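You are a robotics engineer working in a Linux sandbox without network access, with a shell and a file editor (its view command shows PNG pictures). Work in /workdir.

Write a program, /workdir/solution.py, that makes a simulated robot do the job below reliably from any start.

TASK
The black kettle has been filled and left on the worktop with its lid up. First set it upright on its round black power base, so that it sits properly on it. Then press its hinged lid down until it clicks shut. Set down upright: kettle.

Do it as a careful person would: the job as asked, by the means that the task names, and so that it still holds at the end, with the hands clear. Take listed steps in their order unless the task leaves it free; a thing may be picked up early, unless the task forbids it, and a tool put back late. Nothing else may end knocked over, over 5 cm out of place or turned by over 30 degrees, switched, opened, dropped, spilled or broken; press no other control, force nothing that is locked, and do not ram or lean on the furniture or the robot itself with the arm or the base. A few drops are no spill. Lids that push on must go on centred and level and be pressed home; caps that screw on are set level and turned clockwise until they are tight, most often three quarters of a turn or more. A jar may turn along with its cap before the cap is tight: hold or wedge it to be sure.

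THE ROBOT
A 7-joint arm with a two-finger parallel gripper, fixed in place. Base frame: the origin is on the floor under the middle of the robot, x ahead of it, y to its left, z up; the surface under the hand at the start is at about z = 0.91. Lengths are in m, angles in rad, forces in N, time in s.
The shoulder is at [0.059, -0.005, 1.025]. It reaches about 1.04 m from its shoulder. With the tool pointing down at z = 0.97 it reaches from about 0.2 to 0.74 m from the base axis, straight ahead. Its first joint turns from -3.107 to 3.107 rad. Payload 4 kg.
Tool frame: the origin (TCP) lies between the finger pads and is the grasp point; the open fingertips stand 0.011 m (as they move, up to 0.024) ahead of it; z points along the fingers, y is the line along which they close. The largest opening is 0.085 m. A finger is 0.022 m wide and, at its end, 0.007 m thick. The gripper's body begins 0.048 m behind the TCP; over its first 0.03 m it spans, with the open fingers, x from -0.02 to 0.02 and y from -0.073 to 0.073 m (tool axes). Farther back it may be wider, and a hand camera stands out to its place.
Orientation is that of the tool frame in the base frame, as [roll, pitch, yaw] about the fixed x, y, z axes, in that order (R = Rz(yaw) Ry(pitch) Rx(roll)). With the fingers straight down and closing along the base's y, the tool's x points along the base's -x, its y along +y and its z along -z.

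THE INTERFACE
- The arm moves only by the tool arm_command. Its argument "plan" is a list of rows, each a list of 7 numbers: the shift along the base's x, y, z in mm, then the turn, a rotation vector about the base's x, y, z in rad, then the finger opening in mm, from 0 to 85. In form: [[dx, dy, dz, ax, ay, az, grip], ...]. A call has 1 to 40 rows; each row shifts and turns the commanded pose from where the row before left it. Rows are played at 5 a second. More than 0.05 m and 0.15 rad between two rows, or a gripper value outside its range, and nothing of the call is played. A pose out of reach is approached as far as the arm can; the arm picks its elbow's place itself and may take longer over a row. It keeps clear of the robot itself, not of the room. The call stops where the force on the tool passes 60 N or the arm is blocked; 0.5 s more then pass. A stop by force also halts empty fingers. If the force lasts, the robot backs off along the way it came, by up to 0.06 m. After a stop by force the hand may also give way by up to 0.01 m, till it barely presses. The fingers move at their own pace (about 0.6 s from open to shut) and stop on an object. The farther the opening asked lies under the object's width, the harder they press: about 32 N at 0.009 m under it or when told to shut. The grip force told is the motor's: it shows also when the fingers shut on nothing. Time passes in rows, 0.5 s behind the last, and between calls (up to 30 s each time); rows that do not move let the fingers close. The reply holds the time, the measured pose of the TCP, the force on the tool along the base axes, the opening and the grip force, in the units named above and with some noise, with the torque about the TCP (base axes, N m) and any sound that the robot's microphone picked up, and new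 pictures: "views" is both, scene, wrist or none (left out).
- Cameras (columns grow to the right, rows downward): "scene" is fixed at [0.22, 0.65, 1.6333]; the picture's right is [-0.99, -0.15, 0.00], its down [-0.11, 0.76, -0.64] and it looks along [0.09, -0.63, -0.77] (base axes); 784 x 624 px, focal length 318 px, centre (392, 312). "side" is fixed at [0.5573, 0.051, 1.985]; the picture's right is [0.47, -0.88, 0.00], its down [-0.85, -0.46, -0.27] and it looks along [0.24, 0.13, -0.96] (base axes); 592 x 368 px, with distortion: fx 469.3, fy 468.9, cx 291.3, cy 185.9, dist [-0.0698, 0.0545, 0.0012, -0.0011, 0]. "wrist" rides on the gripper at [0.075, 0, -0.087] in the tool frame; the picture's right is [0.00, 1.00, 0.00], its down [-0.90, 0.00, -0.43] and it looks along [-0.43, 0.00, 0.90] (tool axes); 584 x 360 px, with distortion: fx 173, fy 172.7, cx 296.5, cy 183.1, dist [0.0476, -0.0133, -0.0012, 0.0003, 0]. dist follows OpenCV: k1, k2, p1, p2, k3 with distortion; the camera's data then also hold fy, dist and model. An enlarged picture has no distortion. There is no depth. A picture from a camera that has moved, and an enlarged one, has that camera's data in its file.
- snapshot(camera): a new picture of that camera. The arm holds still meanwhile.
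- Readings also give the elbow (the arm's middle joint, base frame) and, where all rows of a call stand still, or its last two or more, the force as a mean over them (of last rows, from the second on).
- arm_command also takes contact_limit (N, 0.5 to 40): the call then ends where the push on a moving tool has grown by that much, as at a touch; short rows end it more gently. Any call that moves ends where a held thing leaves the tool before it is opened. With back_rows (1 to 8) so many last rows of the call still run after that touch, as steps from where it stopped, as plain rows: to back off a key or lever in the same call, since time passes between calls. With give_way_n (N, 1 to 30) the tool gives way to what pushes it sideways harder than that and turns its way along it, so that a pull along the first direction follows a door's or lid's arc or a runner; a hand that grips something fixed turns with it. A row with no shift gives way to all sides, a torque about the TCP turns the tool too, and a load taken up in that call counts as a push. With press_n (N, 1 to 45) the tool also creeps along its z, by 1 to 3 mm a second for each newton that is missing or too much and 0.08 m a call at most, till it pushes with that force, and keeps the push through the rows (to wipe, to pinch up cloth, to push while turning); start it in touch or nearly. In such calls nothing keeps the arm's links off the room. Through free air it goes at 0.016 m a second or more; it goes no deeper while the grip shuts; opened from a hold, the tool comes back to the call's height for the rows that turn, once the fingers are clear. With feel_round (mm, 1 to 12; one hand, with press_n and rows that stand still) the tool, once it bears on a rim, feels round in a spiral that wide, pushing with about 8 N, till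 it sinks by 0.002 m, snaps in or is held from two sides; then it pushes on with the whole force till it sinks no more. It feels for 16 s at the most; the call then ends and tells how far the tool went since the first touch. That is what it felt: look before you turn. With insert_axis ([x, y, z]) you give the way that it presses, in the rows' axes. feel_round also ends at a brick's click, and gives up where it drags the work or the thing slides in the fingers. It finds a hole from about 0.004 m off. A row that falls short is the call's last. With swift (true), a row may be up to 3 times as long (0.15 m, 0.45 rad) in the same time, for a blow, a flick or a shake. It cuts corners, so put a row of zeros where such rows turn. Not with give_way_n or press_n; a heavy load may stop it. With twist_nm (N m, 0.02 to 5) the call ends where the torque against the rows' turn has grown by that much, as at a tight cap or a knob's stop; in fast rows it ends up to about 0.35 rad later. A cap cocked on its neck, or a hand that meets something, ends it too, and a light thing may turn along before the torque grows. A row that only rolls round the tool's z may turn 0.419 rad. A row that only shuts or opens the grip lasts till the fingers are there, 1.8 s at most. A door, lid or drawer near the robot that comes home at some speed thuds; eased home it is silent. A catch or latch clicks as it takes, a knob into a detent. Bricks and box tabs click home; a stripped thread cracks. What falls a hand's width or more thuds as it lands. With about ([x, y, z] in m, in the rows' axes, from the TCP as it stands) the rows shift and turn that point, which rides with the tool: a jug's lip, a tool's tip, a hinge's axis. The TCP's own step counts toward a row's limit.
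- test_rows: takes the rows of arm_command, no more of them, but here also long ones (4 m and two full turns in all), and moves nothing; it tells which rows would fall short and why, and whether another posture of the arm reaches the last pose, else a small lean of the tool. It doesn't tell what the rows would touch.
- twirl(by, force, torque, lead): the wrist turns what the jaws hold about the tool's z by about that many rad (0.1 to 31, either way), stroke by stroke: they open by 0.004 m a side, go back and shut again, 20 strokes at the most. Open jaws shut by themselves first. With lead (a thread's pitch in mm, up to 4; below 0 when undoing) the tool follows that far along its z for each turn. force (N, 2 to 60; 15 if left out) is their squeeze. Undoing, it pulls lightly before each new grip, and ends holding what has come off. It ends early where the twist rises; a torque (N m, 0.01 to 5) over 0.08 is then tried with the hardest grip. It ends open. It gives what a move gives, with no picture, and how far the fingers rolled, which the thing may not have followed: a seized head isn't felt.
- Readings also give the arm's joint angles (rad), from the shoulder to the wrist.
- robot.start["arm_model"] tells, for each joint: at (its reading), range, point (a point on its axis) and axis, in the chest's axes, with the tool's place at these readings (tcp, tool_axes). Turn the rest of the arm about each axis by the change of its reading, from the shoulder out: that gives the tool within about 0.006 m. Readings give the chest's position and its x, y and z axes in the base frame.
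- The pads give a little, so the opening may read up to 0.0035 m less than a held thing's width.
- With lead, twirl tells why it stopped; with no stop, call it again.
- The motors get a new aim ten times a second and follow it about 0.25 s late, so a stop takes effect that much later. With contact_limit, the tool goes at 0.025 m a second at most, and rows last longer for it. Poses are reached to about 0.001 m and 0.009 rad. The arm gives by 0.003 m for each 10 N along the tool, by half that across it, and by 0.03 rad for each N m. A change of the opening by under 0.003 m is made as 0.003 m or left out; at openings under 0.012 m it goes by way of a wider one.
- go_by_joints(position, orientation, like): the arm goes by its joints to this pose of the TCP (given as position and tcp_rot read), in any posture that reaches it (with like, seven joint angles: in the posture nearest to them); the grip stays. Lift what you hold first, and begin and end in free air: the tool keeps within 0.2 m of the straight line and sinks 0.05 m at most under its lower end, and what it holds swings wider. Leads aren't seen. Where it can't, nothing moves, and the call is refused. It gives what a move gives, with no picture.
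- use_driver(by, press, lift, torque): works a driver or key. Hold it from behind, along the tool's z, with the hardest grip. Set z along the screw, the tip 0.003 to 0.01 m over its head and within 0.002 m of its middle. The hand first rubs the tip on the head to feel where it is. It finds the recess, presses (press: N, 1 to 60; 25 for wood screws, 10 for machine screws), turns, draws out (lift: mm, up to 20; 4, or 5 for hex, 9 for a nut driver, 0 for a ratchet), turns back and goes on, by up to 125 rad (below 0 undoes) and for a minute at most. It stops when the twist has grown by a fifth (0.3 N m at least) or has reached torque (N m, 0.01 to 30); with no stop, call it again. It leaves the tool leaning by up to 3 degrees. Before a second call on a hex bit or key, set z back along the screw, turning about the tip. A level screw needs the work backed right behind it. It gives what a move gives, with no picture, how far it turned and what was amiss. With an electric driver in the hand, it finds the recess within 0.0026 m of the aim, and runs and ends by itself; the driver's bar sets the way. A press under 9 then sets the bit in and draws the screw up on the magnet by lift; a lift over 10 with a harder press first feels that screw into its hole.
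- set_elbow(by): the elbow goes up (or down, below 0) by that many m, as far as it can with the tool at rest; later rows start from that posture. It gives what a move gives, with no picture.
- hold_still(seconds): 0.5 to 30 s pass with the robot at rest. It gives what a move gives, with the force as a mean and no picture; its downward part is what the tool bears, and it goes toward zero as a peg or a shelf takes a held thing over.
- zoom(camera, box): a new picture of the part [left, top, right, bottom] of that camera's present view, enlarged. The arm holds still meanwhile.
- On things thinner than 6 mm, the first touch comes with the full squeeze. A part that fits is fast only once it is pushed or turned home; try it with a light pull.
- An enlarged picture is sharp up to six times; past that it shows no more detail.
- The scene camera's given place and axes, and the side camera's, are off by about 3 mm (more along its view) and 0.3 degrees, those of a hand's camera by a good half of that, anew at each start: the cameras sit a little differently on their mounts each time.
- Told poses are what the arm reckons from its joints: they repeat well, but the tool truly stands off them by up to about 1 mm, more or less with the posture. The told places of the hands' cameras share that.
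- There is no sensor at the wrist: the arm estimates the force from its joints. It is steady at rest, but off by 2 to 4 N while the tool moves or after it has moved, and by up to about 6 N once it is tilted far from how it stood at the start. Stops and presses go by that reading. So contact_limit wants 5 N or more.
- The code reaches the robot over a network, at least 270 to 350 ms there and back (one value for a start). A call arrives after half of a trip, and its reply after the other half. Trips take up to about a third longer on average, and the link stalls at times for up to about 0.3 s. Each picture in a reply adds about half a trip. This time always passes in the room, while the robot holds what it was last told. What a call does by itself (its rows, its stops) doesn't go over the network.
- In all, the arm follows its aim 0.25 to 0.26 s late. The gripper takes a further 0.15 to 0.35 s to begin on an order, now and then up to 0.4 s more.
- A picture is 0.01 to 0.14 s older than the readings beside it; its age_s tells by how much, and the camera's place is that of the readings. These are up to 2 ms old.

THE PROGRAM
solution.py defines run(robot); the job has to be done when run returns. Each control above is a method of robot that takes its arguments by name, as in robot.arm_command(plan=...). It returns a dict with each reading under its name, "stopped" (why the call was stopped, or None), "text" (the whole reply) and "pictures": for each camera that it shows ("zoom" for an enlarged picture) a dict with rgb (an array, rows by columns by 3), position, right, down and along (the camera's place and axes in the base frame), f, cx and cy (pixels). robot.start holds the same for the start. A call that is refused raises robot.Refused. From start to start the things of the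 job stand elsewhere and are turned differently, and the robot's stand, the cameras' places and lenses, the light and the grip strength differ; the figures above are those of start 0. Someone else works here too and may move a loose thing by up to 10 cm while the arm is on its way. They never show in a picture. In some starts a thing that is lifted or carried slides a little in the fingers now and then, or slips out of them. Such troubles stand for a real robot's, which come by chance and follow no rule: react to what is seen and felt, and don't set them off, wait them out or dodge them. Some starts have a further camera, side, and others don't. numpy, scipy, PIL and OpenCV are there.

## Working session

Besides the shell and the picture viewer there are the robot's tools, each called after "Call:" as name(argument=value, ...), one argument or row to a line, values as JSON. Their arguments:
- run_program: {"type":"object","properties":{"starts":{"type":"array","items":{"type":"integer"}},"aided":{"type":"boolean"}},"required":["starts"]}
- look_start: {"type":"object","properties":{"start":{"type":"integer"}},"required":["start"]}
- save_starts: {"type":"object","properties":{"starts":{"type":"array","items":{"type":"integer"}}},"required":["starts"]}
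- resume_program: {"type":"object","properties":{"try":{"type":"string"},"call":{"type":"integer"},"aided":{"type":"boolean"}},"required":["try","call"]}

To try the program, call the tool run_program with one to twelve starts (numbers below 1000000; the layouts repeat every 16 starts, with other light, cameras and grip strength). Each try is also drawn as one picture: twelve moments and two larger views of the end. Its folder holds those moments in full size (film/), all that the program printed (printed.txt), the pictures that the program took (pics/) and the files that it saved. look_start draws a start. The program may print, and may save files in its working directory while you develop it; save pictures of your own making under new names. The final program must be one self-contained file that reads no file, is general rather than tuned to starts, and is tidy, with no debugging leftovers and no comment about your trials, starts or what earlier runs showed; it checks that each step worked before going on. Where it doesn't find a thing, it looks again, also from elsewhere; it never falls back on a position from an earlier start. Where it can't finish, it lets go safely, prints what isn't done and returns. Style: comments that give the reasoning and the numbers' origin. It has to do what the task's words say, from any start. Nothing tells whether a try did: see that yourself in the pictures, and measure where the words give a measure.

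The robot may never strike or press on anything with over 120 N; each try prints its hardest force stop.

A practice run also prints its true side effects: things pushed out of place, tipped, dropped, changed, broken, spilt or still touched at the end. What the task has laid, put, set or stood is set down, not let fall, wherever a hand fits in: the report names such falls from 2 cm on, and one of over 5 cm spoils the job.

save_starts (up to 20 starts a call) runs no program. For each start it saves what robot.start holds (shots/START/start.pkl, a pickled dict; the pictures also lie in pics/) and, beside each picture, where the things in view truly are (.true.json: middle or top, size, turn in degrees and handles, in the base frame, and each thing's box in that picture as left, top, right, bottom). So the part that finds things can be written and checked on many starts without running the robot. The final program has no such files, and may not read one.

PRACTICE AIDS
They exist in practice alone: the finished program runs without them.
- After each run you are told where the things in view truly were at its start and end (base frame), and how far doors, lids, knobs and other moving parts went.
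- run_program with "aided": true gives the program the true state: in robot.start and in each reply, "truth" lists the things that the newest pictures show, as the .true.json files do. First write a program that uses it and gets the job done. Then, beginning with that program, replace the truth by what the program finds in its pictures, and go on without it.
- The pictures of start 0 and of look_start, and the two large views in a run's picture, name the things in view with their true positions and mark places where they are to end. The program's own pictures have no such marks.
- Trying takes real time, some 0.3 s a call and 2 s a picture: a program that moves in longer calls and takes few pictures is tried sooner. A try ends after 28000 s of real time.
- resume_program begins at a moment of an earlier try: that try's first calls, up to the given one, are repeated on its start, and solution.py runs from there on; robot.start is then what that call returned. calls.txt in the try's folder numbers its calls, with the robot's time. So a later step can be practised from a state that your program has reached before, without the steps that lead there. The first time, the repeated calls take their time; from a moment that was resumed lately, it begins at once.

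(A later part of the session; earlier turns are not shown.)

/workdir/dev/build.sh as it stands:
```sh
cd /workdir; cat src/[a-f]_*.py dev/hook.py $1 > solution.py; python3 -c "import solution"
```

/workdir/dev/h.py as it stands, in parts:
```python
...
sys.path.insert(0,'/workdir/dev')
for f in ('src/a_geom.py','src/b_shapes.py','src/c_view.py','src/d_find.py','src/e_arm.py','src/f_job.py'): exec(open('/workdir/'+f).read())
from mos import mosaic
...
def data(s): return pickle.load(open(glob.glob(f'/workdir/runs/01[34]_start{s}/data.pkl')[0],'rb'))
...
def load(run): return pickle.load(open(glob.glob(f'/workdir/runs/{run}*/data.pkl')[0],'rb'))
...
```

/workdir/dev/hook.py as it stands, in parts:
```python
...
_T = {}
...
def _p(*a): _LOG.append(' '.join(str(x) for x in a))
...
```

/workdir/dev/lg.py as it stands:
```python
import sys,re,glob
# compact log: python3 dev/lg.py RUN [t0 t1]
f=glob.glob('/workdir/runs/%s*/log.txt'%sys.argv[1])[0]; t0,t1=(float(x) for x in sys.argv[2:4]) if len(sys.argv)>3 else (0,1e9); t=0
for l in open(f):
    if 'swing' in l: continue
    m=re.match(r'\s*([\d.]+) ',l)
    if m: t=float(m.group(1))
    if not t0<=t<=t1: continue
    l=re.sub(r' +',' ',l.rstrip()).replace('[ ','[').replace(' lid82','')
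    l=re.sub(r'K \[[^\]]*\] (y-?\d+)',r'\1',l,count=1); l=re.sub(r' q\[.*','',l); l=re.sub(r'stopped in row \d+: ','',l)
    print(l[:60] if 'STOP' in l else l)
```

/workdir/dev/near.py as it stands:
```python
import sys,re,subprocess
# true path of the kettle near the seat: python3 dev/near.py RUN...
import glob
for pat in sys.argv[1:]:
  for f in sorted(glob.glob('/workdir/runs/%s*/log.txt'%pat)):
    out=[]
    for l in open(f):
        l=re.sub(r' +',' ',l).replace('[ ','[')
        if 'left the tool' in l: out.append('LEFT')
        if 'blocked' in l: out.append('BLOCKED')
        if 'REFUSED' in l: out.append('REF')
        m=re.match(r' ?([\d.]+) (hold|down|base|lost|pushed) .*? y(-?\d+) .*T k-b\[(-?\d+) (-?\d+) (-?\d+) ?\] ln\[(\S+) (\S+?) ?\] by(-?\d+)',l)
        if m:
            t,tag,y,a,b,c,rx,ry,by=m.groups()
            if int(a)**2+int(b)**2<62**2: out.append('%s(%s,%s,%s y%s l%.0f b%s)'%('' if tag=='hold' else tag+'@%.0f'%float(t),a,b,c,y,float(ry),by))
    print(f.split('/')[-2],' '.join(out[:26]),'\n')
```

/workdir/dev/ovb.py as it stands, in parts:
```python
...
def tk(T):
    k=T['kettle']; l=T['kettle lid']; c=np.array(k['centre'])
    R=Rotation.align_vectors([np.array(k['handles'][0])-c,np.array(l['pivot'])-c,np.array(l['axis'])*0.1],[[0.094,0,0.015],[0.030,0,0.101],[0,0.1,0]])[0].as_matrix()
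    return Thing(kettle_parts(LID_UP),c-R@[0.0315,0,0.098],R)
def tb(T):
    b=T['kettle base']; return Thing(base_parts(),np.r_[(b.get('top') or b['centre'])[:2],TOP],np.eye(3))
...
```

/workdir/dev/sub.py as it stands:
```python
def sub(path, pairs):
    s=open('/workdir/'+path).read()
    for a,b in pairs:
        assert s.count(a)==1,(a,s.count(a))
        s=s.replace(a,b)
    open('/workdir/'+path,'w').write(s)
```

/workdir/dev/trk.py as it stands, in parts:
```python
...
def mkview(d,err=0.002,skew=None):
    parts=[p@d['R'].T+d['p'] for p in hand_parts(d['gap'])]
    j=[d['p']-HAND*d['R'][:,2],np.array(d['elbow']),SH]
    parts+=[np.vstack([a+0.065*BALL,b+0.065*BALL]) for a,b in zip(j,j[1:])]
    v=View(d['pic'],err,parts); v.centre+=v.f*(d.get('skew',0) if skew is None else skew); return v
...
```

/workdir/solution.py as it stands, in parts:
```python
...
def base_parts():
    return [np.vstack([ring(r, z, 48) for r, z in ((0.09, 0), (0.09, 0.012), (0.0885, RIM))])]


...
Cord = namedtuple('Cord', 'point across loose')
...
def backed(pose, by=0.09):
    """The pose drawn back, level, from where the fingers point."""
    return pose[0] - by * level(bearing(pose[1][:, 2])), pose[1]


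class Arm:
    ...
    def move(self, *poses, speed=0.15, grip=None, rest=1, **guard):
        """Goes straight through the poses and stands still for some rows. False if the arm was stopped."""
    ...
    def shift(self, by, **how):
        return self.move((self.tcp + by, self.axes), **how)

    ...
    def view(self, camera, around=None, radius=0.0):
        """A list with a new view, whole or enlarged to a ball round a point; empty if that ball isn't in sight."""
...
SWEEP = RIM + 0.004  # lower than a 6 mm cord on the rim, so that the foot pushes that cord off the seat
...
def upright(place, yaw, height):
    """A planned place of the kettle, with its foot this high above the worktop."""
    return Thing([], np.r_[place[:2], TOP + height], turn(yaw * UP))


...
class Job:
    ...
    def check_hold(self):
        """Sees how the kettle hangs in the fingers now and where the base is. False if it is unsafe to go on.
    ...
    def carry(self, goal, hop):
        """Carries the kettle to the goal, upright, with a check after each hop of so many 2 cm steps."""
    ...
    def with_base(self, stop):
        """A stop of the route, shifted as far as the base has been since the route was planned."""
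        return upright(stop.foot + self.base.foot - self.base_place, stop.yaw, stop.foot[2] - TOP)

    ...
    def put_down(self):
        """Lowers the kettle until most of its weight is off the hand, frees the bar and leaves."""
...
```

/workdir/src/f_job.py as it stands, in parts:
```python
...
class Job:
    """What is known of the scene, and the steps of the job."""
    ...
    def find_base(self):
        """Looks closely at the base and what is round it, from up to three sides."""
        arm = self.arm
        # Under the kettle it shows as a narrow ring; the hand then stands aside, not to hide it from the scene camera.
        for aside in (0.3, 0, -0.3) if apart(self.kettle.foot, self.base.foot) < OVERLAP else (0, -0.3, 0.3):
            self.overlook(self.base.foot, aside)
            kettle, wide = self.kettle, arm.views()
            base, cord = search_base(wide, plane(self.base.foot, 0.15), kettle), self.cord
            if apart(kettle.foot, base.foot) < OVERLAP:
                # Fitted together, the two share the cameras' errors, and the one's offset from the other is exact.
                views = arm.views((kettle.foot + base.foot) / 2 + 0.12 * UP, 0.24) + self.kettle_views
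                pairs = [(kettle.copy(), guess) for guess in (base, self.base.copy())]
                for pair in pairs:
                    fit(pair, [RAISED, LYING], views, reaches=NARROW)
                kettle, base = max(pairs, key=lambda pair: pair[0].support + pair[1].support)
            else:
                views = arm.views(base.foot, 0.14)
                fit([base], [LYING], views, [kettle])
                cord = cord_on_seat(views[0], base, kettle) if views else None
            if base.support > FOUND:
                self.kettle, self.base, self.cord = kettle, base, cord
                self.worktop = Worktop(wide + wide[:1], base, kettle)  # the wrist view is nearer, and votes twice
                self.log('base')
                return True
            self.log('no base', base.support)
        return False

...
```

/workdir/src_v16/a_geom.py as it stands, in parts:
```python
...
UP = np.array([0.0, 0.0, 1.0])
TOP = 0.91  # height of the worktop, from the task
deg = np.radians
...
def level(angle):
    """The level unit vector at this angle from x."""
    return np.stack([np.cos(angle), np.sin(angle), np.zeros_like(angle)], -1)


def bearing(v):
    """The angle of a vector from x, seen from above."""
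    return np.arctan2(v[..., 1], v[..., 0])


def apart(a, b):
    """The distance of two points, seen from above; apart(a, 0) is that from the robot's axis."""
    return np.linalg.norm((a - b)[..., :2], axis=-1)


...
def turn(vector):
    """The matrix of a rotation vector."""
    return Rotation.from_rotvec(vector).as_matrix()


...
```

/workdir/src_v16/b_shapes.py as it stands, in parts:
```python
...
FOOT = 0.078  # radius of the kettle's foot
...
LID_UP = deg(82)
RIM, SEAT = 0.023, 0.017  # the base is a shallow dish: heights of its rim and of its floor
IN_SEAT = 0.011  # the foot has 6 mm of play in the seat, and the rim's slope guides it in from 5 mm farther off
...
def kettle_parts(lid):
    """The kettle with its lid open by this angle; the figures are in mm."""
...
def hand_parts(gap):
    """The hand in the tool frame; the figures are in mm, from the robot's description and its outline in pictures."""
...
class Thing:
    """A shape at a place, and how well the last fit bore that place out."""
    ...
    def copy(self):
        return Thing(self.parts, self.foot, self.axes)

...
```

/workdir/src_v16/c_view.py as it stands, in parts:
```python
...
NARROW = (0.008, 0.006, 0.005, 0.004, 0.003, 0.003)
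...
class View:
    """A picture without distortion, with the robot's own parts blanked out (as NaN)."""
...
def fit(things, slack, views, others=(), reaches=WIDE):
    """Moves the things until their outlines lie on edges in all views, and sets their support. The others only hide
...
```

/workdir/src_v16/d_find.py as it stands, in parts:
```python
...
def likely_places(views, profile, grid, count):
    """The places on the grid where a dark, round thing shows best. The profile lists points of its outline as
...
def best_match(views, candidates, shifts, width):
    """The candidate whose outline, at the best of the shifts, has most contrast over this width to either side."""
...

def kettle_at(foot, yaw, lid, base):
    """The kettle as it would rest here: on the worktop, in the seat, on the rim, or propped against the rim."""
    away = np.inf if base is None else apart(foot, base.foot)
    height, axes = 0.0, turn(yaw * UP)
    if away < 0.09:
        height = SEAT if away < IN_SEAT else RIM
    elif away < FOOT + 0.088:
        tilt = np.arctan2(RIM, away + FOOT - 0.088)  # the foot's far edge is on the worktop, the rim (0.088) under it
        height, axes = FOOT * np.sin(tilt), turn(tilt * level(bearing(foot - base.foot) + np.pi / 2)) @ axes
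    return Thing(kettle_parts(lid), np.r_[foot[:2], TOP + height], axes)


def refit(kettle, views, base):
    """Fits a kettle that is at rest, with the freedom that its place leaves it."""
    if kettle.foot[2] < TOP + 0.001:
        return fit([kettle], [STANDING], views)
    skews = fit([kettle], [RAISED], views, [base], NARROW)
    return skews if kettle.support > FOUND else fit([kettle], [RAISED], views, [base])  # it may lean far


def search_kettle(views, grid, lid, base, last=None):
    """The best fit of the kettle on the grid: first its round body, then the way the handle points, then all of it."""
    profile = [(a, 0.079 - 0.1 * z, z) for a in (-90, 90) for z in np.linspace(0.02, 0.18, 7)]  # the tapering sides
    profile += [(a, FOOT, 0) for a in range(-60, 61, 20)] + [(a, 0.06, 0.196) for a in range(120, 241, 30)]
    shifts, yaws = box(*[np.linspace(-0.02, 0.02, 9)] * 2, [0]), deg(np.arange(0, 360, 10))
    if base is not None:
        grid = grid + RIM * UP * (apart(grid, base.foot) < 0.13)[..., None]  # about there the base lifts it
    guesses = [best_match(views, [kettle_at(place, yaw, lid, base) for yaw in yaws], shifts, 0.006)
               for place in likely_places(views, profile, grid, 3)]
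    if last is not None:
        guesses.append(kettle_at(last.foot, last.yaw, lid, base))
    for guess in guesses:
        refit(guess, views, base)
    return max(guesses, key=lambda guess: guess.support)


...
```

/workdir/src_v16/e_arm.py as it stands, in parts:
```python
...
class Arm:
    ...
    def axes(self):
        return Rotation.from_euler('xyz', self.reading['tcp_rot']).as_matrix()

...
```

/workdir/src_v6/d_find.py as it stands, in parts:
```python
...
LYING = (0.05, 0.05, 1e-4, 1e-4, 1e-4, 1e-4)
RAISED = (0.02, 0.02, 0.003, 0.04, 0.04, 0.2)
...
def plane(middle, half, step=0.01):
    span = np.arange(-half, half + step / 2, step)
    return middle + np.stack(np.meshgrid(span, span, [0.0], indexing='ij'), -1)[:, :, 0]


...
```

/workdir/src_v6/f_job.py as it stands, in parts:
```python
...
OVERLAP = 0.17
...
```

```bash
cd /workdir; cat > /tmp/e.py <<'EOF'
exec(open('dev/sub.py').read())
s=open('src/d_find.py').read()
old=s[s.index('def kettle_at('):s.index('def refit(')]
sub('src/d_find.py',[(old,'''def kettles_at(foot, yaw, lid, base):
    """The ways in which the kettle can rest here. Each is a height and a lean away from the base."""
    offset = np.ones(3) if base is None else foot - base.foot
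    away, rests = apart(offset, 0), [(0.0, 0.0)]  # on the worktop
    if away < IN_SEAT:
        rests = [(SEAT, 0.0)]
    elif away < 0.04:  # flat on the rim, or dipping by the seat's 6 mm over the foot's radius
        rests = [(RIM, 0.0), (RIM - 0.002, deg(-4))]
    elif away < 0.09:
        rests = [(RIM, 0.0)]
    elif away < FOOT + 0.088:  # propped: the foot's far edge is on the worktop, and the rim (0.088) is under it
        lean = np.arctan2(RIM, away + FOOT - 0.088)
        rests = [(FOOT * np.sin(lean), lean)]
    across = level(bearing(offset) + np.pi / 2)
    return [Thing(kettle_parts(lid), np.r_[foot[:2], TOP + height], turn(lean * across) @ turn(yaw * UP))
            for height, lean in rests]


'''),
("""    guesses = [best_match(views, [kettle_at(place, yaw, lid, base) for yaw in yaws], shifts, 0.006)
""","""    guesses = [best_match(views, [guess for yaw in yaws for guess in kettles_at(place, yaw, lid, base)], shifts, 0.006)
"""),
("guesses.append(kettle_at(last.foot, last.yaw, lid, base))","guesses += kettles_at(last.foot, last.yaw, lid, base)")])
sub('src/f_job.py',[
("""            if apart(kettle.foot, base.foot) < OVERLAP:
                # Fitted together, the two share the cameras' errors, and the one's offset from the other is exact.
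                views = arm.views((kettle.foot + base.foot) / 2 + 0.12 * UP, 0.24) + self.kettle_views
                pairs = [(kettle.copy(), guess) for guess in (base, self.base.copy())]
                for pair in pairs:
                    fit(pair, [RAISED, LYING], views, reaches=NARROW)
                kettle, base = max(pairs, key=lambda pair: pair[0].support + pair[1].support)
            else:
""","""            # The search can miss so narrow a ring, so where it was last seen is tried as well.
            under = [guess.copy() for guess in (base, self.base) if apart(kettle.foot, guess.foot) < OVERLAP]
            if under:
                # Fitted together, the two share the cameras' errors, and the one's offset from the other is exact.
                views = arm.views((kettle.foot + under[0].foot) / 2 + 0.12 * UP, 0.24) + self.kettle_views
                pairs = [(kettle.copy(), guess) for guess in under]
                for pair in pairs:
                    fit(pair, [RAISED, LYING], views, reaches=NARROW)
                best = max(pairs, key=lambda pair: pair[0].support + pair[1].support)
                if apart(kettle.foot, base.foot) < OVERLAP or best[1].support > base.support:
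                    kettle, base = best
            if apart(kettle.foot, base.foot) >= OVERLAP:
""")])
EOF
python3 /tmp/e.py; grep -n "kettle_at" src/*.py; cat > dev/reg2.py <<'EOF'
exec(open('/workdir/dev/trk.py').read()); HAND=0.3095
new=search_kettle; G=dict(globals()); exec(open('/workdir/src_v16/d_find.py').read(),G); old=G['search_kettle']
def wv(d): return View(d['pic'],0.005,[p@d['R'].T+d['p'] for p in hand_parts(d['gap'])][:5])
rng=np.random.default_rng(0); n=0
for pat in sys.argv[1:]:
  for run in sorted(glob.glob('/workdir/runs/%s*/data.pkl'%pat)):
    D=pickle.load(open(run,'rb')); c=0
    for a,b in zip(D,D[1:]):
        if b.get('tag')!='find' or a['cam']!='wrist' or 'kettle base' not in b['truth'] or c>2: continue
        K,B=tk(b['truth']),tb(b['truth'])
        if apart(K.foot,B.foot)>0.06: continue
        c+=1; lid=LID_UP if b['truth']['kettle lid']['now']>40 else 0.0
        views=[wv(a),mkview(b)]; B.foot[:2]+=rng.normal(0,0.003,2)
        last=Thing(K.parts,K.foot+np.r_[rng.normal(0,0.006,2),0],turn((K.yaw+rng.normal(0,0.06))*UP))
        grid=plane(np.r_[last.foot[:2],TOP],0.15)
        r=[f(views,grid,lid,B,last) for f in (old,new)]; n+=1
        e=[(1000*apart(g.foot,K.foot),np.degrees(np.linalg.norm(g.axes[:,2]-K.axes[:,2])),g.support) for g in r]
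        if abs(e[0][1]-e[1][1])>0.4 or abs(e[0][0]-e[1][0])>2 or e[1][0]>8: print(run.split('/')[-2],round(b['time']),'lid%d true tilt %.1f'%(lid>0,np.degrees(K.tilt)),' old %.0fmm %.1fdeg s%.2f | new %.0fmm %.1fdeg s%.2f'%(*e[0],*e[1]),flush=True)
print(n)
EOF
(python3 dev/reg2.py 038 039 050 065 > /tmp/a.txt 2>&1) & python3 dev/reg2.py 064 066 079 080 > /tmp/b.txt 2>&1; wait; cat /tmp/a.txt /tmp/b.txt
```

```text
065_start318 152 lid1 true tilt 0.1  old 3mm 1.7deg s0.43 | new 3mm 0.8deg s0.46
065_start320 185 lid0 true tilt 3.9  old 2mm 1.5deg s0.31 | new 4mm 0.5deg s0.56
13
064_start125 183 lid1 true tilt 0.1  old 6mm 0.4deg s0.50 | new 5mm 1.0deg s0.50
064_start317 324 lid0 true tilt 1.8  old 8mm 0.3deg s0.49 | new 8mm 0.3deg s0.49
066_start125 198 lid1 true tilt 3.7  old 7mm 1.3deg s0.50 | new 2mm 0.3deg s0.49
066_start317 211 lid1 true tilt 3.1  old 4mm 0.1deg s0.44 | new 5mm 0.8deg s0.45
066_start317 297 lid1 true tilt 0.2  old 15mm 1.9deg s0.45 | new 15mm 2.5deg s0.46
066_start317 357 lid0 true tilt 0.2  old 11mm 1.3deg s0.45 | new 10mm 1.8deg s0.46
079_start125 303 lid1 true tilt 3.3  old 2mm 0.2deg s0.56 | new 5mm 1.2deg s0.45
079_start221 259 lid1 true tilt 3.5  old 7mm 1.5deg s0.51 | new 2mm 0.5deg s0.51
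079_start29 244 lid1 true tilt 3.9  old 5mm 1.3deg s0.54 | new 2mm 0.5deg s0.57
079_start333 158 lid1 true tilt 4.2  old 4mm 2.8deg s0.38 | new 6mm 0.9deg s0.51
079_start45 460 lid1 true tilt 3.3  old 5mm 0.6deg s0.51 | new 2mm 0.2deg s0.54
079_start61 241 lid0 true tilt 0.1  old 6mm 0.4deg s0.46 | new 10mm 2.5deg s0.42
080_start45 236 lid1 true tilt 3.4  old 8mm 2.8deg s0.32 | new 7mm 1.3deg s0.53
45
```

```bash
cd /workdir; cat > /tmp/e.py <<'EOF'
exec(open('dev/sub.py').read())
sub('src/d_find.py',[("""    guesses = [best_match(views, [guess for yaw in yaws for guess in kettles_at(place, yaw, lid, base)], shifts, 0.006)
               for place in likely_places(views, profile, grid, 3)]
""","""    guesses = [best_match(views, turned, shifts, 0.006) for place in likely_places(views, profile, grid, 3)
               for turned in zip(*[kettles_at(place, yaw, lid, base) for yaw in yaws])]
""")])
EOF
python3 /tmp/e.py; cp -r src src_v17; cat > dev/x_capture.py <<'EOF'

class _Stop(Exception): pass
def _cap(self, stops):
    arm = self.arm
    cams = {k: dict(eye=v.eye, axes=v.axes, f=v.f, centre=v.centre, rgb=np.zeros((*v.rgb.shape[:2], 0))) for k, v in arm.cameras.items()}
    A = {k: v for k, v in vars(arm).items() if k not in ('robot', 'cameras', 'reading')}
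    A['reading'] = {k: v for k, v in arm.reading.items() if k not in ('pictures', 'truth')}
    J = {k: v for k, v in vars(self).items() if k not in ('arm', 'kettle', 'base', 'worktop', 'cord', 'kettle_views')}
    _pk.dump(dict(cams=cams, A=A, J=J, K=(self.kettle.foot, self.kettle.axes), B=self.base.foot, W=vars(self.worktop), C=tuple(self.cord), T=_T), open('state.pkl', 'wb'))
    raise _Stop
Job.bring_over_seat = _cap
_run2 = run
def run(robot):
    with suppress(_Stop): _run2(robot)
EOF
sh dev/build.sh dev/x_capture.py
```

```text
(no output)
```

Call:
run_program(
  starts=[333,221,125,29,45,317],
  aided=true,
)

```text
start 333: the program ran to its end; ended at 83 s after 40 calls; force stops 0; side effects: kettle is still touched; picture: runs/081_start333/film.png
truly, at the start (base frame, m): kettle middle [0.68, 0.1, 1.008], turned 157.0 degrees; kettle base top [0.887, -0.221, 0.927], turned 52.0 degrees; kettle lid middle [0.659, 0.108, 1.166], turned to 81.9 degrees (shut 0.0, open 82.0); hob power key middle [0.367, -0.063, 0.916], slid to -0.0 (shut 0.0, open 0.002); hob minus key middle [0.339, -0.091, 0.916], slid to -0.0 (shut 0.0, open 0.002); hob plus key middle [0.31, -0.12, 0.916], slid to -0.0 (shut 0.0, open 0.002); hob one zone key middle [0.268, -0.162, 0.916], slid to -0.0 (shut 0.0, open 0.002); pan lid middle [0.438, -0.269, 1.021], turned -135.0 degrees; hob two zone key middle [0.24, -0.19, 0.916], slid to -0.0 (shut 0.0, open 0.002); hob three zone key middle [0.211, -0.218, 0.916], slid to -0.0 (shut 0.0, open 0.002); saucepan middle [0.422, -0.322, 0.967], turned -107.0 degrees; hob four zone key middle [0.183, -0.247, 0.916], slid to -0.0 (shut 0.0, open 0.002); kettle switch middle [0.695, 0.198, 0.932], turned to -0.0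 degrees (shut 0.0, open 14.0); pan lid middle [0.643, -0.325, 1.031], turned -135.0 degrees
truly, at the end (base frame, m): kettle middle [0.71, -0.052, 1.052], turned 116.0 degrees; kettle base top [0.887, -0.221, 0.927], turned 52.0 degrees; kettle lid middle [0.7, -0.033, 1.21], turned to 81.9 degrees (shut 0.0, open 82.0); kettle switch middle [0.786, 0.011, 0.976], turned to 0.0 degrees (shut 0.0, open 14.0); toaster browning dial middle [0.927, 0.084, 0.948], turned to 100.0 degrees (shut 0.0, open 250.0); kettle cord middle [0.868, -0.204, 1.018]; toaster lever middle [1.016, 0.038, 1.037], slid to -0.0 (shut 0.0, open 0.076); hob power key middle [0.367, -0.063, 0.916], slid to -0.0 (shut 0.0, open 0.002); kettle base middle [0.887, -0.221, 0.921], turned 52.0 degrees; pan lid middle [0.643, -0.325, 1.031], turned -135.0 degrees; toaster middle [1.037, 0.016, 1.005], turned -135.0 degrees; stew pan middle [0.643, -0.325, 0.964], turned -135.0 degrees; hob minus key middle [0.339, -0.091, 0.916], slid to -0.0 (shut 0.0, open 0.002); pan lid middle [0.438, -0.269, 1.021], turned -135.0 degrees; hob plus key middle [0.31, -0.12, 0.916], slid to -0.0 (shut 0.0, open 0.002); saucepan middle [0.422, -0.322, 0.967], turned -107.0 degrees
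truly, parts that move: kettle lid turns from 0 (shut) to 82 (open) degrees: 81.9 at the start, 81.9 to 82 on the way, 81.9 at the end; hob power key slides from 0 (shut) to 2 (open) mm: -0 at the start, -0 to -0 on the way, -0 at the end; hob minus key slides from 0 (shut) to 2 (open) mm: -0 at the start, -0 to -0 on the way, -0 at the end; hob plus key slides from 0 (shut) to 2 (open) mm: -0 at the start, -0 to -0 on the way, -0 at the end; hob one zone key slides from 0 (shut) to 2 (open) mm: -0 at the start, -0 to -0 on the way, -0 at the end; hob two zone key slides from 0 (shut) to 2 (open) mm: -0 at the start, -0 to -0 on the way, -0 at the end; hob three zone key slides from 0 (shut) to 2 (open) mm: -0 at the start, -0 to -0 on the way, -0 at the end; hob four zone key slides from 0 (shut) to 2 (open) mm: -0 at the start, -0 to -0 on the way, -0 at the end

start 221: the program ran to its end; ended at 85 s after 38 calls; force stops 0; side effects: kettle is still touched; picture: runs/081_start221/film.png
truly, at the start (base frame, m): kettle middle [0.68, 0.1, 1.008], turned 157.0 degrees; kettle base top [0.887, -0.221, 0.927], turned 52.0 degrees; kettle lid middle [0.659, 0.108, 1.166], turned to 81.9 degrees (shut 0.0, open 82.0); hob power key middle [0.367, -0.063, 0.916], slid to -0.0 (shut 0.0, open 0.002); hob minus key middle [0.339, -0.091, 0.916], slid to -0.0 (shut 0.0, open 0.002); pan lid middle [0.438, -0.269, 1.021], turned -135.0 degrees; hob plus key middle [0.31, -0.12, 0.916], slid to -0.0 (shut 0.0, open 0.002); kettle switch middle [0.695, 0.198, 0.932], turned to -0.0 degrees (shut 0.0, open 14.0); saucepan middle [0.422, -0.322, 0.967], turned -107.0 degrees; pan lid middle [0.643, -0.325, 1.031], turned -135.0 degrees; stew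 pan middle [0.643, -0.325, 0.964], turned -135.0 degrees; kettle cord middle [0.868, -0.204, 1.018]
truly, at the end (base frame, m): kettle middle [0.749, -0.023, 1.048], turned 121.0 degrees; kettle base top [0.887, -0.221, 0.927], turned 52.0 degrees; kettle lid middle [0.738, -0.005, 1.207], turned to 81.9 degrees (shut 0.0, open 82.0); kettle switch middle [0.819, 0.048, 0.972], turned to 0.0 degrees (shut 0.0, open 14.0); toaster browning dial middle [0.927, 0.084, 0.948], turned to 100.0 degrees (shut 0.0, open 250.0); toaster cancel button middle [0.972, 0.124, 0.948], slid to -0.0 (shut 0.0, open 0.002); kettle cord middle [0.868, -0.204, 1.018]; toaster lever middle [1.016, 0.038, 1.037], slid to -0.0 (shut 0.0, open 0.076); toaster middle [1.037, 0.016, 1.005], turned -135.0 degrees; kettle base middle [0.887, -0.221, 0.921], turned 52.0 degrees; coffee cup middle [1.047, 0.221, 1.018], turned 82.0 degrees; pan lid middle [0.643, -0.325, 1.031], turned -135.0 degrees; coffee cup middle [1.048, 0.218, 1.159], turned 89.0 degrees; stew pan middle [0.643, -0.325, 0.964], turned -135.0 degrees; hob minus key middle [0.339, -0.091, 0.916], slid to -0.0 (shut 0.0, open 0.002); mug tree middle [1.091, 0.227, 1.085], turned -135.0 degrees
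truly, parts that move: kettle lid turns from 0 (shut) to 82 (open) degrees: 81.9 at the start, 81.9 to 81.9 on the way, 81.9 at the end; hob power key slides from 0 (shut) to 2 (open) mm: -0 at the start, -0 to -0 on the way, -0 at the end; hob minus key slides from 0 (shut) to 2 (open) mm: -0 at the start, -0 to -0 on the way, -0 at the end; hob plus key slides from 0 (shut) to 2 (open) mm: -0 at the start, -0 to -0 on the way, -0 at the end; kettle switch turns from 0 (shut) to 14 (open) degrees: -0 at the start, -0 to -0 on the way, 0 at the end; kettle socket switch turns from 0 (shut) to 16 (open) degrees: 16 at the start, 16 to 16 on the way, 16 at the end; toaster browning dial turns from 0 (shut) to 250 (open) degrees: 100 at the start, 100 to 100 on the way, 100 at the end; dryer water tank slides from 0 (shut) to 260 (open) mm: 0 at the start, 0 to 0 on the way, 0 at the end

start 125: the program ran to its end; ended at 79 s after 37 calls; force stops 0; side effects: kettle is still touched; picture: runs/081_start125/film.png
truly, at the start (base frame, m): kettle middle [0.68, 0.1, 1.008], turned 157.0 degrees; kettle base top [0.887, -0.221, 0.927], turned 52.0 degrees; kettle lid middle [0.659, 0.108, 1.166], turned to 81.9 degrees (shut 0.0, open 82.0); hob power key middle [0.367, -0.063, 0.916], slid to -0.0 (shut 0.0, open 0.002); hob minus key middle [0.339, -0.091, 0.916], slid to -0.0 (shut 0.0, open 0.002); hob plus key middle [0.31, -0.12, 0.916], slid to -0.0 (shut 0.0, open 0.002); hob one zone key middle [0.268, -0.162, 0.916], slid to -0.0 (shut 0.0, open 0.002); pan lid middle [0.438, -0.269, 1.021], turned -135.0 degrees; hob two zone key middle [0.24, -0.19, 0.916], slid to -0.0 (shut 0.0, open 0.002); hob three zone key middle [0.211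, -0.218, 0.916], slid to -0.0 (shut 0.0, open 0.002); saucepan middle [0.422, -0.322, 0.967], turned -107.0 degrees; dryer dial middle [0.371, -0.043, 0.762], turned to 0.0 degrees (shut 0.0, open 300.0); hob four zone key middle [0.183, -0.247, 0.916], slid to -0.0 (shut 0.0, open 0.002); kettle switch middle [0.695, 0.198, 0.932], turned to -0.0 degrees (shut 0.0, open 14.0); pan lid middle [0.643, -0.325, 1.031], turned -135.0 degrees
truly, at the end (base frame, m): kettle middle [0.746, -0.021, 1.048], turned 120.0 degrees; kettle base top [0.887, -0.221, 0.927], turned 52.0 degrees; kettle lid middle [0.735, -0.005, 1.207], turned to 81.9 degrees (shut 0.0, open 82.0); kettle switch middle [0.818, 0.049, 0.973], turned to 0.0 degrees (shut 0.0, open 14.0); toaster browning dial middle [0.927, 0.084, 0.948], turned to 100.0 degrees (shut 0.0, open 250.0); toaster cancel button middle [0.972, 0.124, 0.948], slid to -0.0 (shut 0.0, open 0.002); dryer water tank middle [0.671, 0.095, 0.762], slid to 0.0 (shut 0.0, open 0.26); kettle cord middle [0.868, -0.204, 1.018]; toaster lever middle [1.016, 0.038, 1.037], slid to -0.0 (shut 0.0, open 0.076); toaster middle [1.037, 0.016, 1.005], turned -135.0 degrees; kettle base middle [0.887, -0.221, 0.921], turned 52.0 degrees; coffee cup middle [1.047, 0.221, 1.018], turned 82.0 degrees; coffee cup middle [1.048, 0.218, 1.159], turned 89.0 degrees; pan lid middle [0.643, -0.325, 1.031], turned -135.0 degrees; stew pan middle [0.643, -0.325, 0.964], turned -135.0 degrees; pan lid middle [0.438, -0.269, 1.021], turned -135.0 degrees
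truly, parts that move: kettle lid turns from 0 (shut) to 82 (open) degrees: 81.9 at the start, 81.9 to 82 on the way, 81.9 at the end; hob power key slides from 0 (shut) to 2 (open) mm: -0 at the start, -0 to -0 on the way, -0 at the end; hob minus key slides from 0 (shut) to 2 (open) mm: -0 at the start, -0 to -0 on the way, -0 at the end; hob plus key slides from 0 (shut) to 2 (open) mm: -0 at the start, -0 to -0 on the way, -0 at the end; hob one zone key slides from 0 (shut) to 2 (open) mm: -0 at the start, -0 to -0 on the way, -0 at the end; hob two zone key slides from 0 (shut) to 2 (open) mm: -0 at the start, -0 to -0 on the way, -0 at the end; hob three zone key slides from 0 (shut) to 2 (open) mm: -0 at the start, -0 to -0 on the way, -0 at the end; dryer dial turns from 0 (shut) to 300 (open) degrees: 0 at the start, 0 to 0 on the way, 0 at the end

start 29: the program ran to its end; ended at 78 s after 37 calls; force stops 0; side effects: kettle is still touched; picture: runs/081_start29/film.png
truly, at the start (base frame, m): kettle middle [0.68, 0.1, 1.008], turned 157.0 degrees; kettle base top [0.887, -0.221, 0.927], turned 52.0 degrees; kettle lid middle [0.659, 0.108, 1.166], turned to 81.9 degrees (shut 0.0, open 82.0); hob power key middle [0.367, -0.063, 0.916], slid to -0.0 (shut 0.0, open 0.002); hob minus key middle [0.339, -0.091, 0.916], slid to -0.0 (shut 0.0, open 0.002); hob plus key middle [0.31, -0.12, 0.916], slid to -0.0 (shut 0.0, open 0.002); hob one zone key middle [0.268, -0.162, 0.916], slid to -0.0 (shut 0.0, open 0.002); pan lid middle [0.438, -0.269, 1.021], turned -135.0 degrees; hob two zone key middle [0.24, -0.19, 0.916], slid to -0.0 (shut 0.0, open 0.002); hob three zone key middle [0.211, -0.218, 0.916], slid to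 -0.0 (shut 0.0, open 0.002); saucepan middle [0.422, -0.322, 0.967], turned -107.0 degrees; dryer dial middle [0.371, -0.043, 0.762], turned to 0.0 degrees (shut 0.0, open 300.0); hob four zone key middle [0.183, -0.247, 0.916], slid to -0.0 (shut 0.0, open 0.002); kettle switch middle [0.695, 0.198, 0.932], turned to -0.0 degrees (shut 0.0, open 14.0); pan lid middle [0.643, -0.325, 1.031], turned -135.0 degrees
truly, at the end (base frame, m): kettle middle [0.775, -0.005, 1.046], turned 125.0 degrees; kettle base top [0.887, -0.221, 0.927], turned 52.0 degrees; kettle lid middle [0.763, 0.01, 1.205], turned to 81.9 degrees (shut 0.0, open 82.0); kettle switch middle [0.839, 0.072, 0.971], turned to 0.0 degrees (shut 0.0, open 14.0); toaster browning dial middle [0.927, 0.084, 0.948], turned to 100.0 degrees (shut 0.0, open 250.0); toaster cancel button middle [0.972, 0.124, 0.948], slid to -0.0 (shut 0.0, open 0.002); toaster lever middle [1.016, 0.038, 1.037], slid to -0.0 (shut 0.0, open 0.076); dryer water tank middle [0.671, 0.095, 0.762], slid to 0.0 (shut 0.0, open 0.26); kettle cord middle [0.868, -0.204, 1.018]; toaster middle [1.037, 0.016, 1.005], turned -135.0 degrees; coffee cup middle [1.047, 0.221, 1.018], turned 82.0 degrees; kettle base middle [0.887, -0.221, 0.921], turned 52.0 degrees; coffee cup middle [1.048, 0.218, 1.159], turned 89.0 degrees; mug tree middle [1.091, 0.227, 1.085], turned -135.0 degrees; hob power key middle [0.367, -0.063, 0.916], slid to -0.0 (shut 0.0, open 0.002); pan lid middle [0.643, -0.325, 1.031], turned -135.0 degrees
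truly, parts that move: kettle lid turns from 0 (shut) to 82 (open) degrees: 81.9 at the start, 81.8 to 82 on the way, 81.9 at the end; hob power key slides from 0 (shut) to 2 (open) mm: -0 at the start, -0 to -0 on the way, -0 at the end; hob minus key slides from 0 (shut) to 2 (open) mm: -0 at the start, -0 to -0 on the way, -0 at the end; hob plus key slides from 0 (shut) to 2 (open) mm: -0 at the start, -0 to -0 on the way, -0 at the end; hob one zone key slides from 0 (shut) to 2 (open) mm: -0 at the start, -0 to -0 on the way, -0 at the end; hob two zone key slides from 0 (shut) to 2 (open) mm: -0 at the start, -0 to -0 on the way, -0 at the end; hob three zone key slides from 0 (shut) to 2 (open) mm: -0 at the start, -0 to -0 on the way, -0 at the end; dryer dial turns from 0 (shut) to 300 (open) degrees: 0 at the start, 0 to 0 on the way, 0 at the end

start 45: the program ran to its end; ended at 76 s after 37 calls; force stops 0; side effects: kettle is still touched; picture: runs/081_start45/film.png
truly, at the start (base frame, m): kettle middle [0.68, 0.1, 1.008], turned 157.0 degrees; kettle base top [0.887, -0.221, 0.927], turned 52.0 degrees; kettle lid middle [0.659, 0.108, 1.166], turned to 81.9 degrees (shut 0.0, open 82.0); hob power key middle [0.367, -0.063, 0.916], slid to -0.0 (shut 0.0, open 0.002); hob minus key middle [0.339, -0.091, 0.916], slid to -0.0 (shut 0.0, open 0.002); hob plus key middle [0.31, -0.12, 0.916], slid to -0.0 (shut 0.0, open 0.002); hob one zone key middle [0.268, -0.162, 0.916], slid to -0.0 (shut 0.0, open 0.002); pan lid middle [0.438, -0.269, 1.021], turned -135.0 degrees; hob two zone key middle [0.24, -0.19, 0.916], slid to -0.0 (shut 0.0, open 0.002); hob three zone key middle [0.211, -0.218, 0.916], slid to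 -0.0 (shut 0.0, open 0.002); saucepan middle [0.422, -0.322, 0.967], turned -107.0 degrees; dryer dial middle [0.371, -0.043, 0.762], turned to 0.0 degrees (shut 0.0, open 300.0); hob four zone key middle [0.183, -0.247, 0.916], slid to -0.0 (shut 0.0, open 0.002); kettle switch middle [0.695, 0.198, 0.932], turned to -0.0 degrees (shut 0.0, open 14.0); pan lid middle [0.643, -0.325, 1.031], turned -135.0 degrees
truly, at the end (base frame, m): kettle middle [0.774, -0.005, 1.045], turned 125.0 degrees; kettle base top [0.887, -0.221, 0.927], turned 52.0 degrees; kettle lid middle [0.762, 0.011, 1.204], turned to 81.8 degrees (shut 0.0, open 82.0); kettle switch middle [0.838, 0.071, 0.969], turned to 0.0 degrees (shut 0.0, open 14.0); toaster browning dial middle [0.927, 0.084, 0.948], turned to 100.0 degrees (shut 0.0, open 250.0); toaster cancel button middle [0.972, 0.124, 0.948], slid to -0.0 (shut 0.0, open 0.002); dryer water tank middle [0.671, 0.095, 0.762], slid to 0.0 (shut 0.0, open 0.26); toaster lever middle [1.016, 0.038, 1.037], slid to -0.0 (shut 0.0, open 0.076); kettle cord middle [0.868, -0.204, 1.018]; toaster middle [1.037, 0.016, 1.005], turned -135.0 degrees; kettle base middle [0.887, -0.221, 0.921], turned 52.0 degrees; coffee cup middle [1.047, 0.221, 1.018], turned 82.0 degrees; coffee cup middle [1.048, 0.218, 1.159], turned 89.0 degrees; hob power key middle [0.367, -0.063, 0.916], slid to -0.0 (shut 0.0, open 0.002); mug tree middle [1.091, 0.227, 1.085], turned -135.0 degrees; pan lid middle [0.643, -0.325, 1.031], turned -135.0 degrees
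truly, parts that move: kettle lid turns from 0 (shut) to 82 (open) degrees: 81.9 at the start, 81.8 to 81.9 on the way, 81.8 at the end; hob power key slides from 0 (shut) to 2 (open) mm: -0 at the start, -0 to -0 on the way, -0 at the end; hob minus key slides from 0 (shut) to 2 (open) mm: -0 at the start, -0 to -0 on the way, -0 at the end; hob plus key slides from 0 (shut) to 2 (open) mm: -0 at the start, -0 to -0 on the way, -0 at the end; hob one zone key slides from 0 (shut) to 2 (open) mm: -0 at the start, -0 to -0 on the way, -0 at the end; hob two zone key slides from 0 (shut) to 2 (open) mm: -0 at the start, -0 to -0 on the way, -0 at the end; hob three zone key slides from 0 (shut) to 2 (open) mm: -0 at the start, -0 to -0 on the way, -0 at the end; dryer dial turns from 0 (shut) to 300 (open) degrees: 0 at the start, 0 to 0 on the way, 0 at the end

start 317: the program ran to its end; ended at 79 s after 36 calls; force stops 0; side effects: kettle is still touched; picture: runs/081_start317/film.png
truly, at the start (base frame, m): kettle middle [0.68, 0.1, 1.008], turned 157.0 degrees; kettle base top [0.887, -0.221, 0.927], turned 52.0 degrees; kettle lid middle [0.659, 0.108, 1.166], turned to 81.9 degrees (shut 0.0, open 82.0); hob power key middle [0.367, -0.063, 0.916], slid to -0.0 (shut 0.0, open 0.002); hob minus key middle [0.339, -0.091, 0.916], slid to -0.0 (shut 0.0, open 0.002); hob plus key middle [0.31, -0.12, 0.916], slid to -0.0 (shut 0.0, open 0.002); hob one zone key middle [0.268, -0.162, 0.916], slid to -0.0 (shut 0.0, open 0.002); pan lid middle [0.438, -0.269, 1.021], turned -135.0 degrees; hob two zone key middle [0.24, -0.19, 0.916], slid to -0.0 (shut 0.0, open 0.002); hob three zone key middle [0.211, -0.218, 0.916], slid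 to -0.0 (shut 0.0, open 0.002); saucepan middle [0.422, -0.322, 0.967], turned -107.0 degrees; hob four zone key middle [0.183, -0.247, 0.916], slid to -0.0 (shut 0.0, open 0.002); kettle switch middle [0.695, 0.198, 0.932], turned to -0.0 degrees (shut 0.0, open 14.0); pan lid middle [0.643, -0.325, 1.031], turned -135.0 degrees
truly, at the end (base frame, m): kettle middle [0.764, -0.013, 1.051], turned 118.0 degrees; kettle base top [0.887, -0.221, 0.927], turned 52.0 degrees; kettle lid middle [0.75, 0.004, 1.21], turned to 81.9 degrees (shut 0.0, open 82.0); kettle switch middle [0.839, 0.054, 0.978], turned to 0.0 degrees (shut 0.0, open 14.0); toaster browning dial middle [0.927, 0.084, 0.948], turned to 100.0 degrees (shut 0.0, open 250.0); toaster cancel button middle [0.972, 0.124, 0.948], slid to -0.0 (shut 0.0, open 0.002); toaster lever middle [1.016, 0.038, 1.037], slid to -0.0 (shut 0.0, open 0.076); kettle cord middle [0.868, -0.204, 1.018]; toaster middle [1.037, 0.016, 1.005], turned -135.0 degrees; kettle base middle [0.887, -0.221, 0.921], turned 52.0 degrees; coffee cup middle [1.047, 0.221, 1.018], turned 82.0 degrees; coffee cup middle [1.048, 0.218, 1.159], turned 89.0 degrees; mug tree middle [1.091, 0.227, 1.085], turned -135.0 degrees; hob power key middle [0.367, -0.063, 0.916], slid to -0.0 (shut 0.0, open 0.002); pan lid middle [0.643, -0.325, 1.031], turned -135.0 degrees; stew pan middle [0.643, -0.325, 0.964], turned -135.0 degrees
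truly, parts that move: kettle lid turns from 0 (shut) to 82 (open) degrees: 81.9 at the start, 81.9 to 81.9 on the way, 81.9 at the end; hob power key slides from 0 (shut) to 2 (open) mm: -0 at the start, -0 to -0 on the way, -0 at the end; hob minus key slides from 0 (shut) to 2 (open) mm: -0 at the start, -0 to -0 on the way, -0 at the end; hob plus key slides from 0 (shut) to 2 (open) mm: -0 at the start, -0 to -0 on the way, -0 at the end; hob one zone key slides from 0 (shut) to 2 (open) mm: -0 at the start, -0 to -0 on the way, -0 at the end; hob two zone key slides from 0 (shut) to 2 (open) mm: -0 at the start, -0 to -0 on the way, -0 at the end; hob three zone key slides from 0 (shut) to 2 (open) mm: -0 at the start, -0 to -0 on the way, -0 at the end; hob four zone key slides from 0 (shut) to 2 (open) mm: -0 at the start, -0 to -0 on the way, -0 at the end
```

```bash
cd /workdir; cp final_v4.py solution.py; for n in 333 221 125 29 45 317; do tail -1 runs/081_start$n/calls.txt; done; python3 - <<'EOF'
import pickle,base64,zlib,glob
S=[pickle.load(open(f,'rb')) for f in sorted(glob.glob('/workdir/runs/081_*/state.pkl'))]
for s in S: s['W']['room']=s['W']['room'].astype('float32')
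blob=base64.b64encode(zlib.compress(pickle.dumps(S))).decode(); print(len(blob))
open('/workdir/dev/x_resume.py','w').write('''
import base64 as _b64, zlib as _zl
_STATES = _pk.loads(_zl.decompress(_b64.b64decode("%s")))
def _obj(cls, d):
    o = cls.__new__(cls); vars(o).update(d); return o
def _restore(robot):
    s = min(_STATES, key=lambda s: np.linalg.norm(np.array(s['A']['reading']['joint angles']) - robot.start['joint angles']) + np.linalg.norm(np.array(s['A']['reading']['position']) - robot.start['position']))
    arm = _obj(Arm, s['A']); arm.robot = robot; arm.cameras = {k: _obj(View, v) for k, v in s['cams'].items()}
    arm.reading = {**arm.reading, **robot.start}
    job = _obj(Job, s['J']); job.arm = arm; job.kettle = Thing(kettle_parts(LID_UP), *s['K']); job.base = Thing(base_parts(), s['B'], np.eye(3))
    job.worktop = _obj(Worktop, s['W']); job.cord = Cord(*s['C']); job.kettle_views = []; _T.update(s['T'])
    return job
def _finish(job):
    arm = job.arm
    job.withdraw = lambda: arm.move(backed((arm.tcp + 0.015 * UP, arm.axes), 0.04), speed=0.06, rest=4)
    job.put_down(); arm.view('scene'); job.log('base')
def run(robot):
    try:
        job = _restore(robot); ok = experiment(job); _p('RESULT', ok); _finish(job)
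    finally:
        _pk.dump(_SAVED, open('data.pkl', 'wb')); open('log.txt', 'w').write('\\n'.join(_LOG) + '\\n')
''' % blob)
EOF
cat > dev/x_expA.py <<'EOF'

def experiment(self):
    kettle, base, arm = self.kettle, self.base, self.arm
    outward = bearing(base.foot); H = SWEEP + 0.001; yaw = deg(122)
    stops = [upright(base.foot + 0.07 * level(outward + deg(115)), yaw, H),
             upright(base.foot + 0.036 * level(outward + deg(70)), yaw, H),
             upright(base.foot + 0.012 * level(yaw - deg(25)), yaw - deg(25), H)]
    if not all(self.carry(self.with_base(s), 1 if i else 2) for i, s in enumerate(stops)): return 'route'
    for _ in range(3):
        aside = (base.foot - kettle.foot) @ level(kettle.yaw + np.pi / 2)
        if abs(aside) < 0.005: break
        if not self.carry(upright(base.foot + 0.018 * level(kettle.yaw), kettle.yaw + 0.5 * aside / 0.125, H), 2): return 'line'
    arm.shift(-0.03 * UP, speed=0.01, contact_limit=5)
    for _ in range(3):
        if not self.check_hold(): return 'slide'
        miss = (base.foot - kettle.foot) * [1, 1, 0]
        if apart(miss, 0) < 0.004: break
        arm.shift(miss * min(1.2, 0.02 / apart(miss, 0)), speed=0.02, rest=3)
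    return 'ok'
EOF
sh dev/build.sh "dev/x_resume.py dev/x_expA.py"
```

```text
40 82.7 s zoom
38 84.9 s zoom
37 78.7 s zoom
37 78.0 s zoom
37 76.1 s zoom
36 78.3 s zoom
118828
```

Call:
resume_program(
  try="081_start221",
  call=38,
  aided=true,
)

```text
start 221: the program ran to its end; ended at 175 s after 53 calls; force stops 0; side effects: none; picture: runs/082_start221/film.png
truly, at the start (base frame, m): kettle middle [0.68, 0.1, 1.008], turned 157.0 degrees; kettle base top [0.887, -0.221, 0.927], turned 52.0 degrees; kettle lid middle [0.659, 0.108, 1.166], turned to 81.9 degrees (shut 0.0, open 82.0); hob power key middle [0.367, -0.063, 0.916], slid to -0.0 (shut 0.0, open 0.002); hob minus key middle [0.339, -0.091, 0.916], slid to -0.0 (shut 0.0, open 0.002); pan lid middle [0.438, -0.269, 1.021], turned -135.0 degrees; hob plus key middle [0.31, -0.12, 0.916], slid to -0.0 (shut 0.0, open 0.002); kettle switch middle [0.695, 0.198, 0.932], turned to -0.0 degrees (shut 0.0, open 14.0); saucepan middle [0.422, -0.322, 0.967], turned -107.0 degrees; pan lid middle [0.643, -0.325, 1.031], turned -135.0 degrees; stew pan middle [0.643, -0.325, 0.964], turned -135.0 degrees; kettle cord middle [0.868, -0.204, 1.018]
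truly, at the end (base frame, m): kettle middle [0.867, -0.167, 1.031], turned 120.0 degrees; kettle base top [0.887, -0.223, 0.927], turned 54.0 degrees; kettle lid middle [0.856, -0.153, 1.189], turned to 81.8 degrees (shut 0.0, open 82.0); kettle cord middle [0.858, -0.229, 1.023]; kettle switch middle [0.938, -0.096, 0.956], turned to 0.0 degrees (shut 0.0, open 14.0); kettle base middle [0.887, -0.223, 0.921], turned 54.0 degrees; toaster browning dial middle [0.927, 0.084, 0.948], turned to 100.0 degrees (shut 0.0, open 250.0); toaster lever middle [1.016, 0.038, 1.037], slid to -0.0 (shut 0.0, open 0.076); toaster middle [1.037, 0.016, 1.005], turned -135.0 degrees; kettle plug middle [0.981, -0.254, 1.2], turned -135.0 degrees; pan lid middle [0.643, -0.325, 1.031], turned -135.0 degrees; kettle socket switch middle [1.023, -0.222, 1.2], turned to 16.0 degrees (shut 0.0, open 16.0); toaster cancel button middle [0.972, 0.124, 0.948], slid to -0.0 (shut 0.0, open 0.002); stew pan middle [0.643, -0.325, 0.964], turned -135.0 degrees; cooker isolator switch middle [1.047, -0.198, 1.195], turned to 16.0 degrees (shut 0.0, open 16.0); coffee cup middle [1.047, 0.221, 1.018], turned 82.0 degrees
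truly, parts that move: kettle lid turns from 0 (shut) to 82 (open) degrees: 81.9 at the start, 81.8 to 81.9 on the way, 81.8 at the end; hob power key slides from 0 (shut) to 2 (open) mm: -0 at the start, -0 to -0 on the way, -0 at the end; hob minus key slides from 0 (shut) to 2 (open) mm: -0 at the start, -0 to -0 on the way, -0 at the end; hob plus key slides from 0 (shut) to 2 (open) mm: -0 at the start, -0 to -0 on the way, -0 at the end; kettle switch turns from 0 (shut) to 14 (open) degrees: -0 at the start, -0 to -0 on the way, 0 at the end; kettle socket switch turns from 0 (shut) to 16 (open) degrees: 16 at the start, 16 to 16 on the way, 16 at the end; toaster browning dial turns from 0 (shut) to 250 (open) degrees: 100 at the start, 100 to 100 on the way, 100 at the end; toaster lever slides from 0 (shut) to 76 (open) mm: -0 at the start, -0 to -0 on the way, -0 at the end
```

```bash
cd /workdir; python3 dev/lg.py 082_start221 125 180 | grep -v elbow | cut -c1-170
```

```text
129.6 hold y121 ln[-1.7 -0.4] s0.61 B s0.63 k-b[15 29 21] | eK[-2 0 -2] ey-1.2 eB[2 -1] T k-b[19 27 23] ln[-1.1 0. ] by52 n30 | F[0 0 -11] g44.0/17
133.5 hold y115 ln[-0.1 0. ] s0.62 B s0.53 k-b[12 25 26] | eK[-2 0 -3] ey-1.3 eB[1 -1] T k-b[16 24 29] ln[0.5 0.6] by52 n29 | F[0 0 -13] g44.5/19
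137.7 hold y111 ln[0. 0.7] s0.63 B s0.50 k-b[13 21 26] | eK[0 1 -3] ey-0.9 eB[1 -1] T k-b[15 20 29] ln[0.5 1. ] by52 n31 | F[0 0 -13] g44.8/20
144.8 hold y108 ln[0.5 0.8] s0.62 B s0.41 k-b[13 17 27] | eK[2 0 -4] ey-0.3 eB[1 -2] T k-b[13 16 31] ln[1.2 0.9] by52 n19 | F[0 2 -14] g45.1/20
150.8 hold y107 ln[0. -1.5] s0.55 B s0.50 k-b[15 14 25] | eK[3 0 -3] ey0.4 eB[2 -1] T k-b[14 12 28] ln[0.4 -1.3] by52 n20 | F[-1 1 -13] g44.8/20
157.2 hold y117 ln[-0.7 -2.5] s0.50 B s0.21 k-b[2 21 15] | eK[6 -2 -11] ey-0.5 eB[2 0] T k-b[-2 23 26] ln[-1.4 -3.6] by52 n14 | F[-1 0 -11] g44.5/21
160.8 hold y120 ln[-1.9 -4.6] s0.39 B s0.40 k-b[0 23 11] | eK[14 -3 -19] ey0.3 eB[-1 -1] T k-b[-16 26 31] ln[-4.5 -8. ] by53 n15 | F[0 0 -10] g44.5/21
RESULT line
 STOP the force on the tool changed by as much as was asked;
164.9 down y120 ln[-1.1 -4. ] s0.39 B s0.40 k-b[1 21 5] | eK[1 -5 -23] ey-3.1 eB[-2 0] T k-b[-3 26 28] ln[-1.6 -4.8] by54 | F[-1 0 -9] g44.0/18
174.0 base y120 ln[-1.1 -4. ] s0.39 B s0.40 k-b[1 21 5] | eK[4 -10 -17] ey0.1 eB[-1 0] T k-b[-4 31 22] ln[-1.3 0.7] by54 | F[0 -2 1] g48.4/0
```

```bash
cd /workdir; cat > dev/x_expB.py <<'EOF'

def experiment(self):
    kettle, base, arm = self.kettle, self.base, self.arm
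    outward = bearing(base.foot); H = SWEEP + 0.001; yaw = deg(120); tw = deg(12)
    stops = [upright(base.foot + 0.07 * level(outward + deg(115)), yaw, H),
             upright(base.foot + 0.036 * level(outward + deg(70)), yaw, H),
             upright(base.foot + 0.010 * level(yaw + deg(20)), yaw - tw, H)]
    if not all(self.carry(self.with_base(s), 1 if i else 2) for i, s in enumerate(stops)): return 'route'
    for _ in range(2):
        aside = (base.foot - kettle.foot) @ level(kettle.yaw + np.pi / 2)
        if abs(aside) < 0.006: break
        along = np.clip((kettle.foot - base.foot) @ level(kettle.yaw), 0, 0.015)
        if not self.carry(upright(base.foot + along * level(kettle.yaw), kettle.yaw + 0.5 * aside / 0.125, H), 2): return 'line'
    arm.shift(-0.03 * UP, speed=0.01, contact_limit=5)
    for _ in range(3):
        if not self.check_hold(): return 'slide'
        miss = (base.foot - kettle.foot) * [1, 1, 0]
        if apart(miss, 0) < 0.004: break
        arm.shift(miss * min(1.2, 0.02 / apart(miss, 0)), speed=0.02, rest=3)
    return 'ok'
EOF
sh dev/build.sh "dev/x_resume.py dev/x_expB.py"; cat > dev/res.sh <<'EOF'
cd /workdir; for p in "$@"; do python3 dev/near.py $p | grep . | sed 's/^\([^ ]*\) /\1 /' ; grep -h RESULT runs/$p*/log.txt | tr '\n' ' '; echo; done
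EOF
```

```text
(no output)
```

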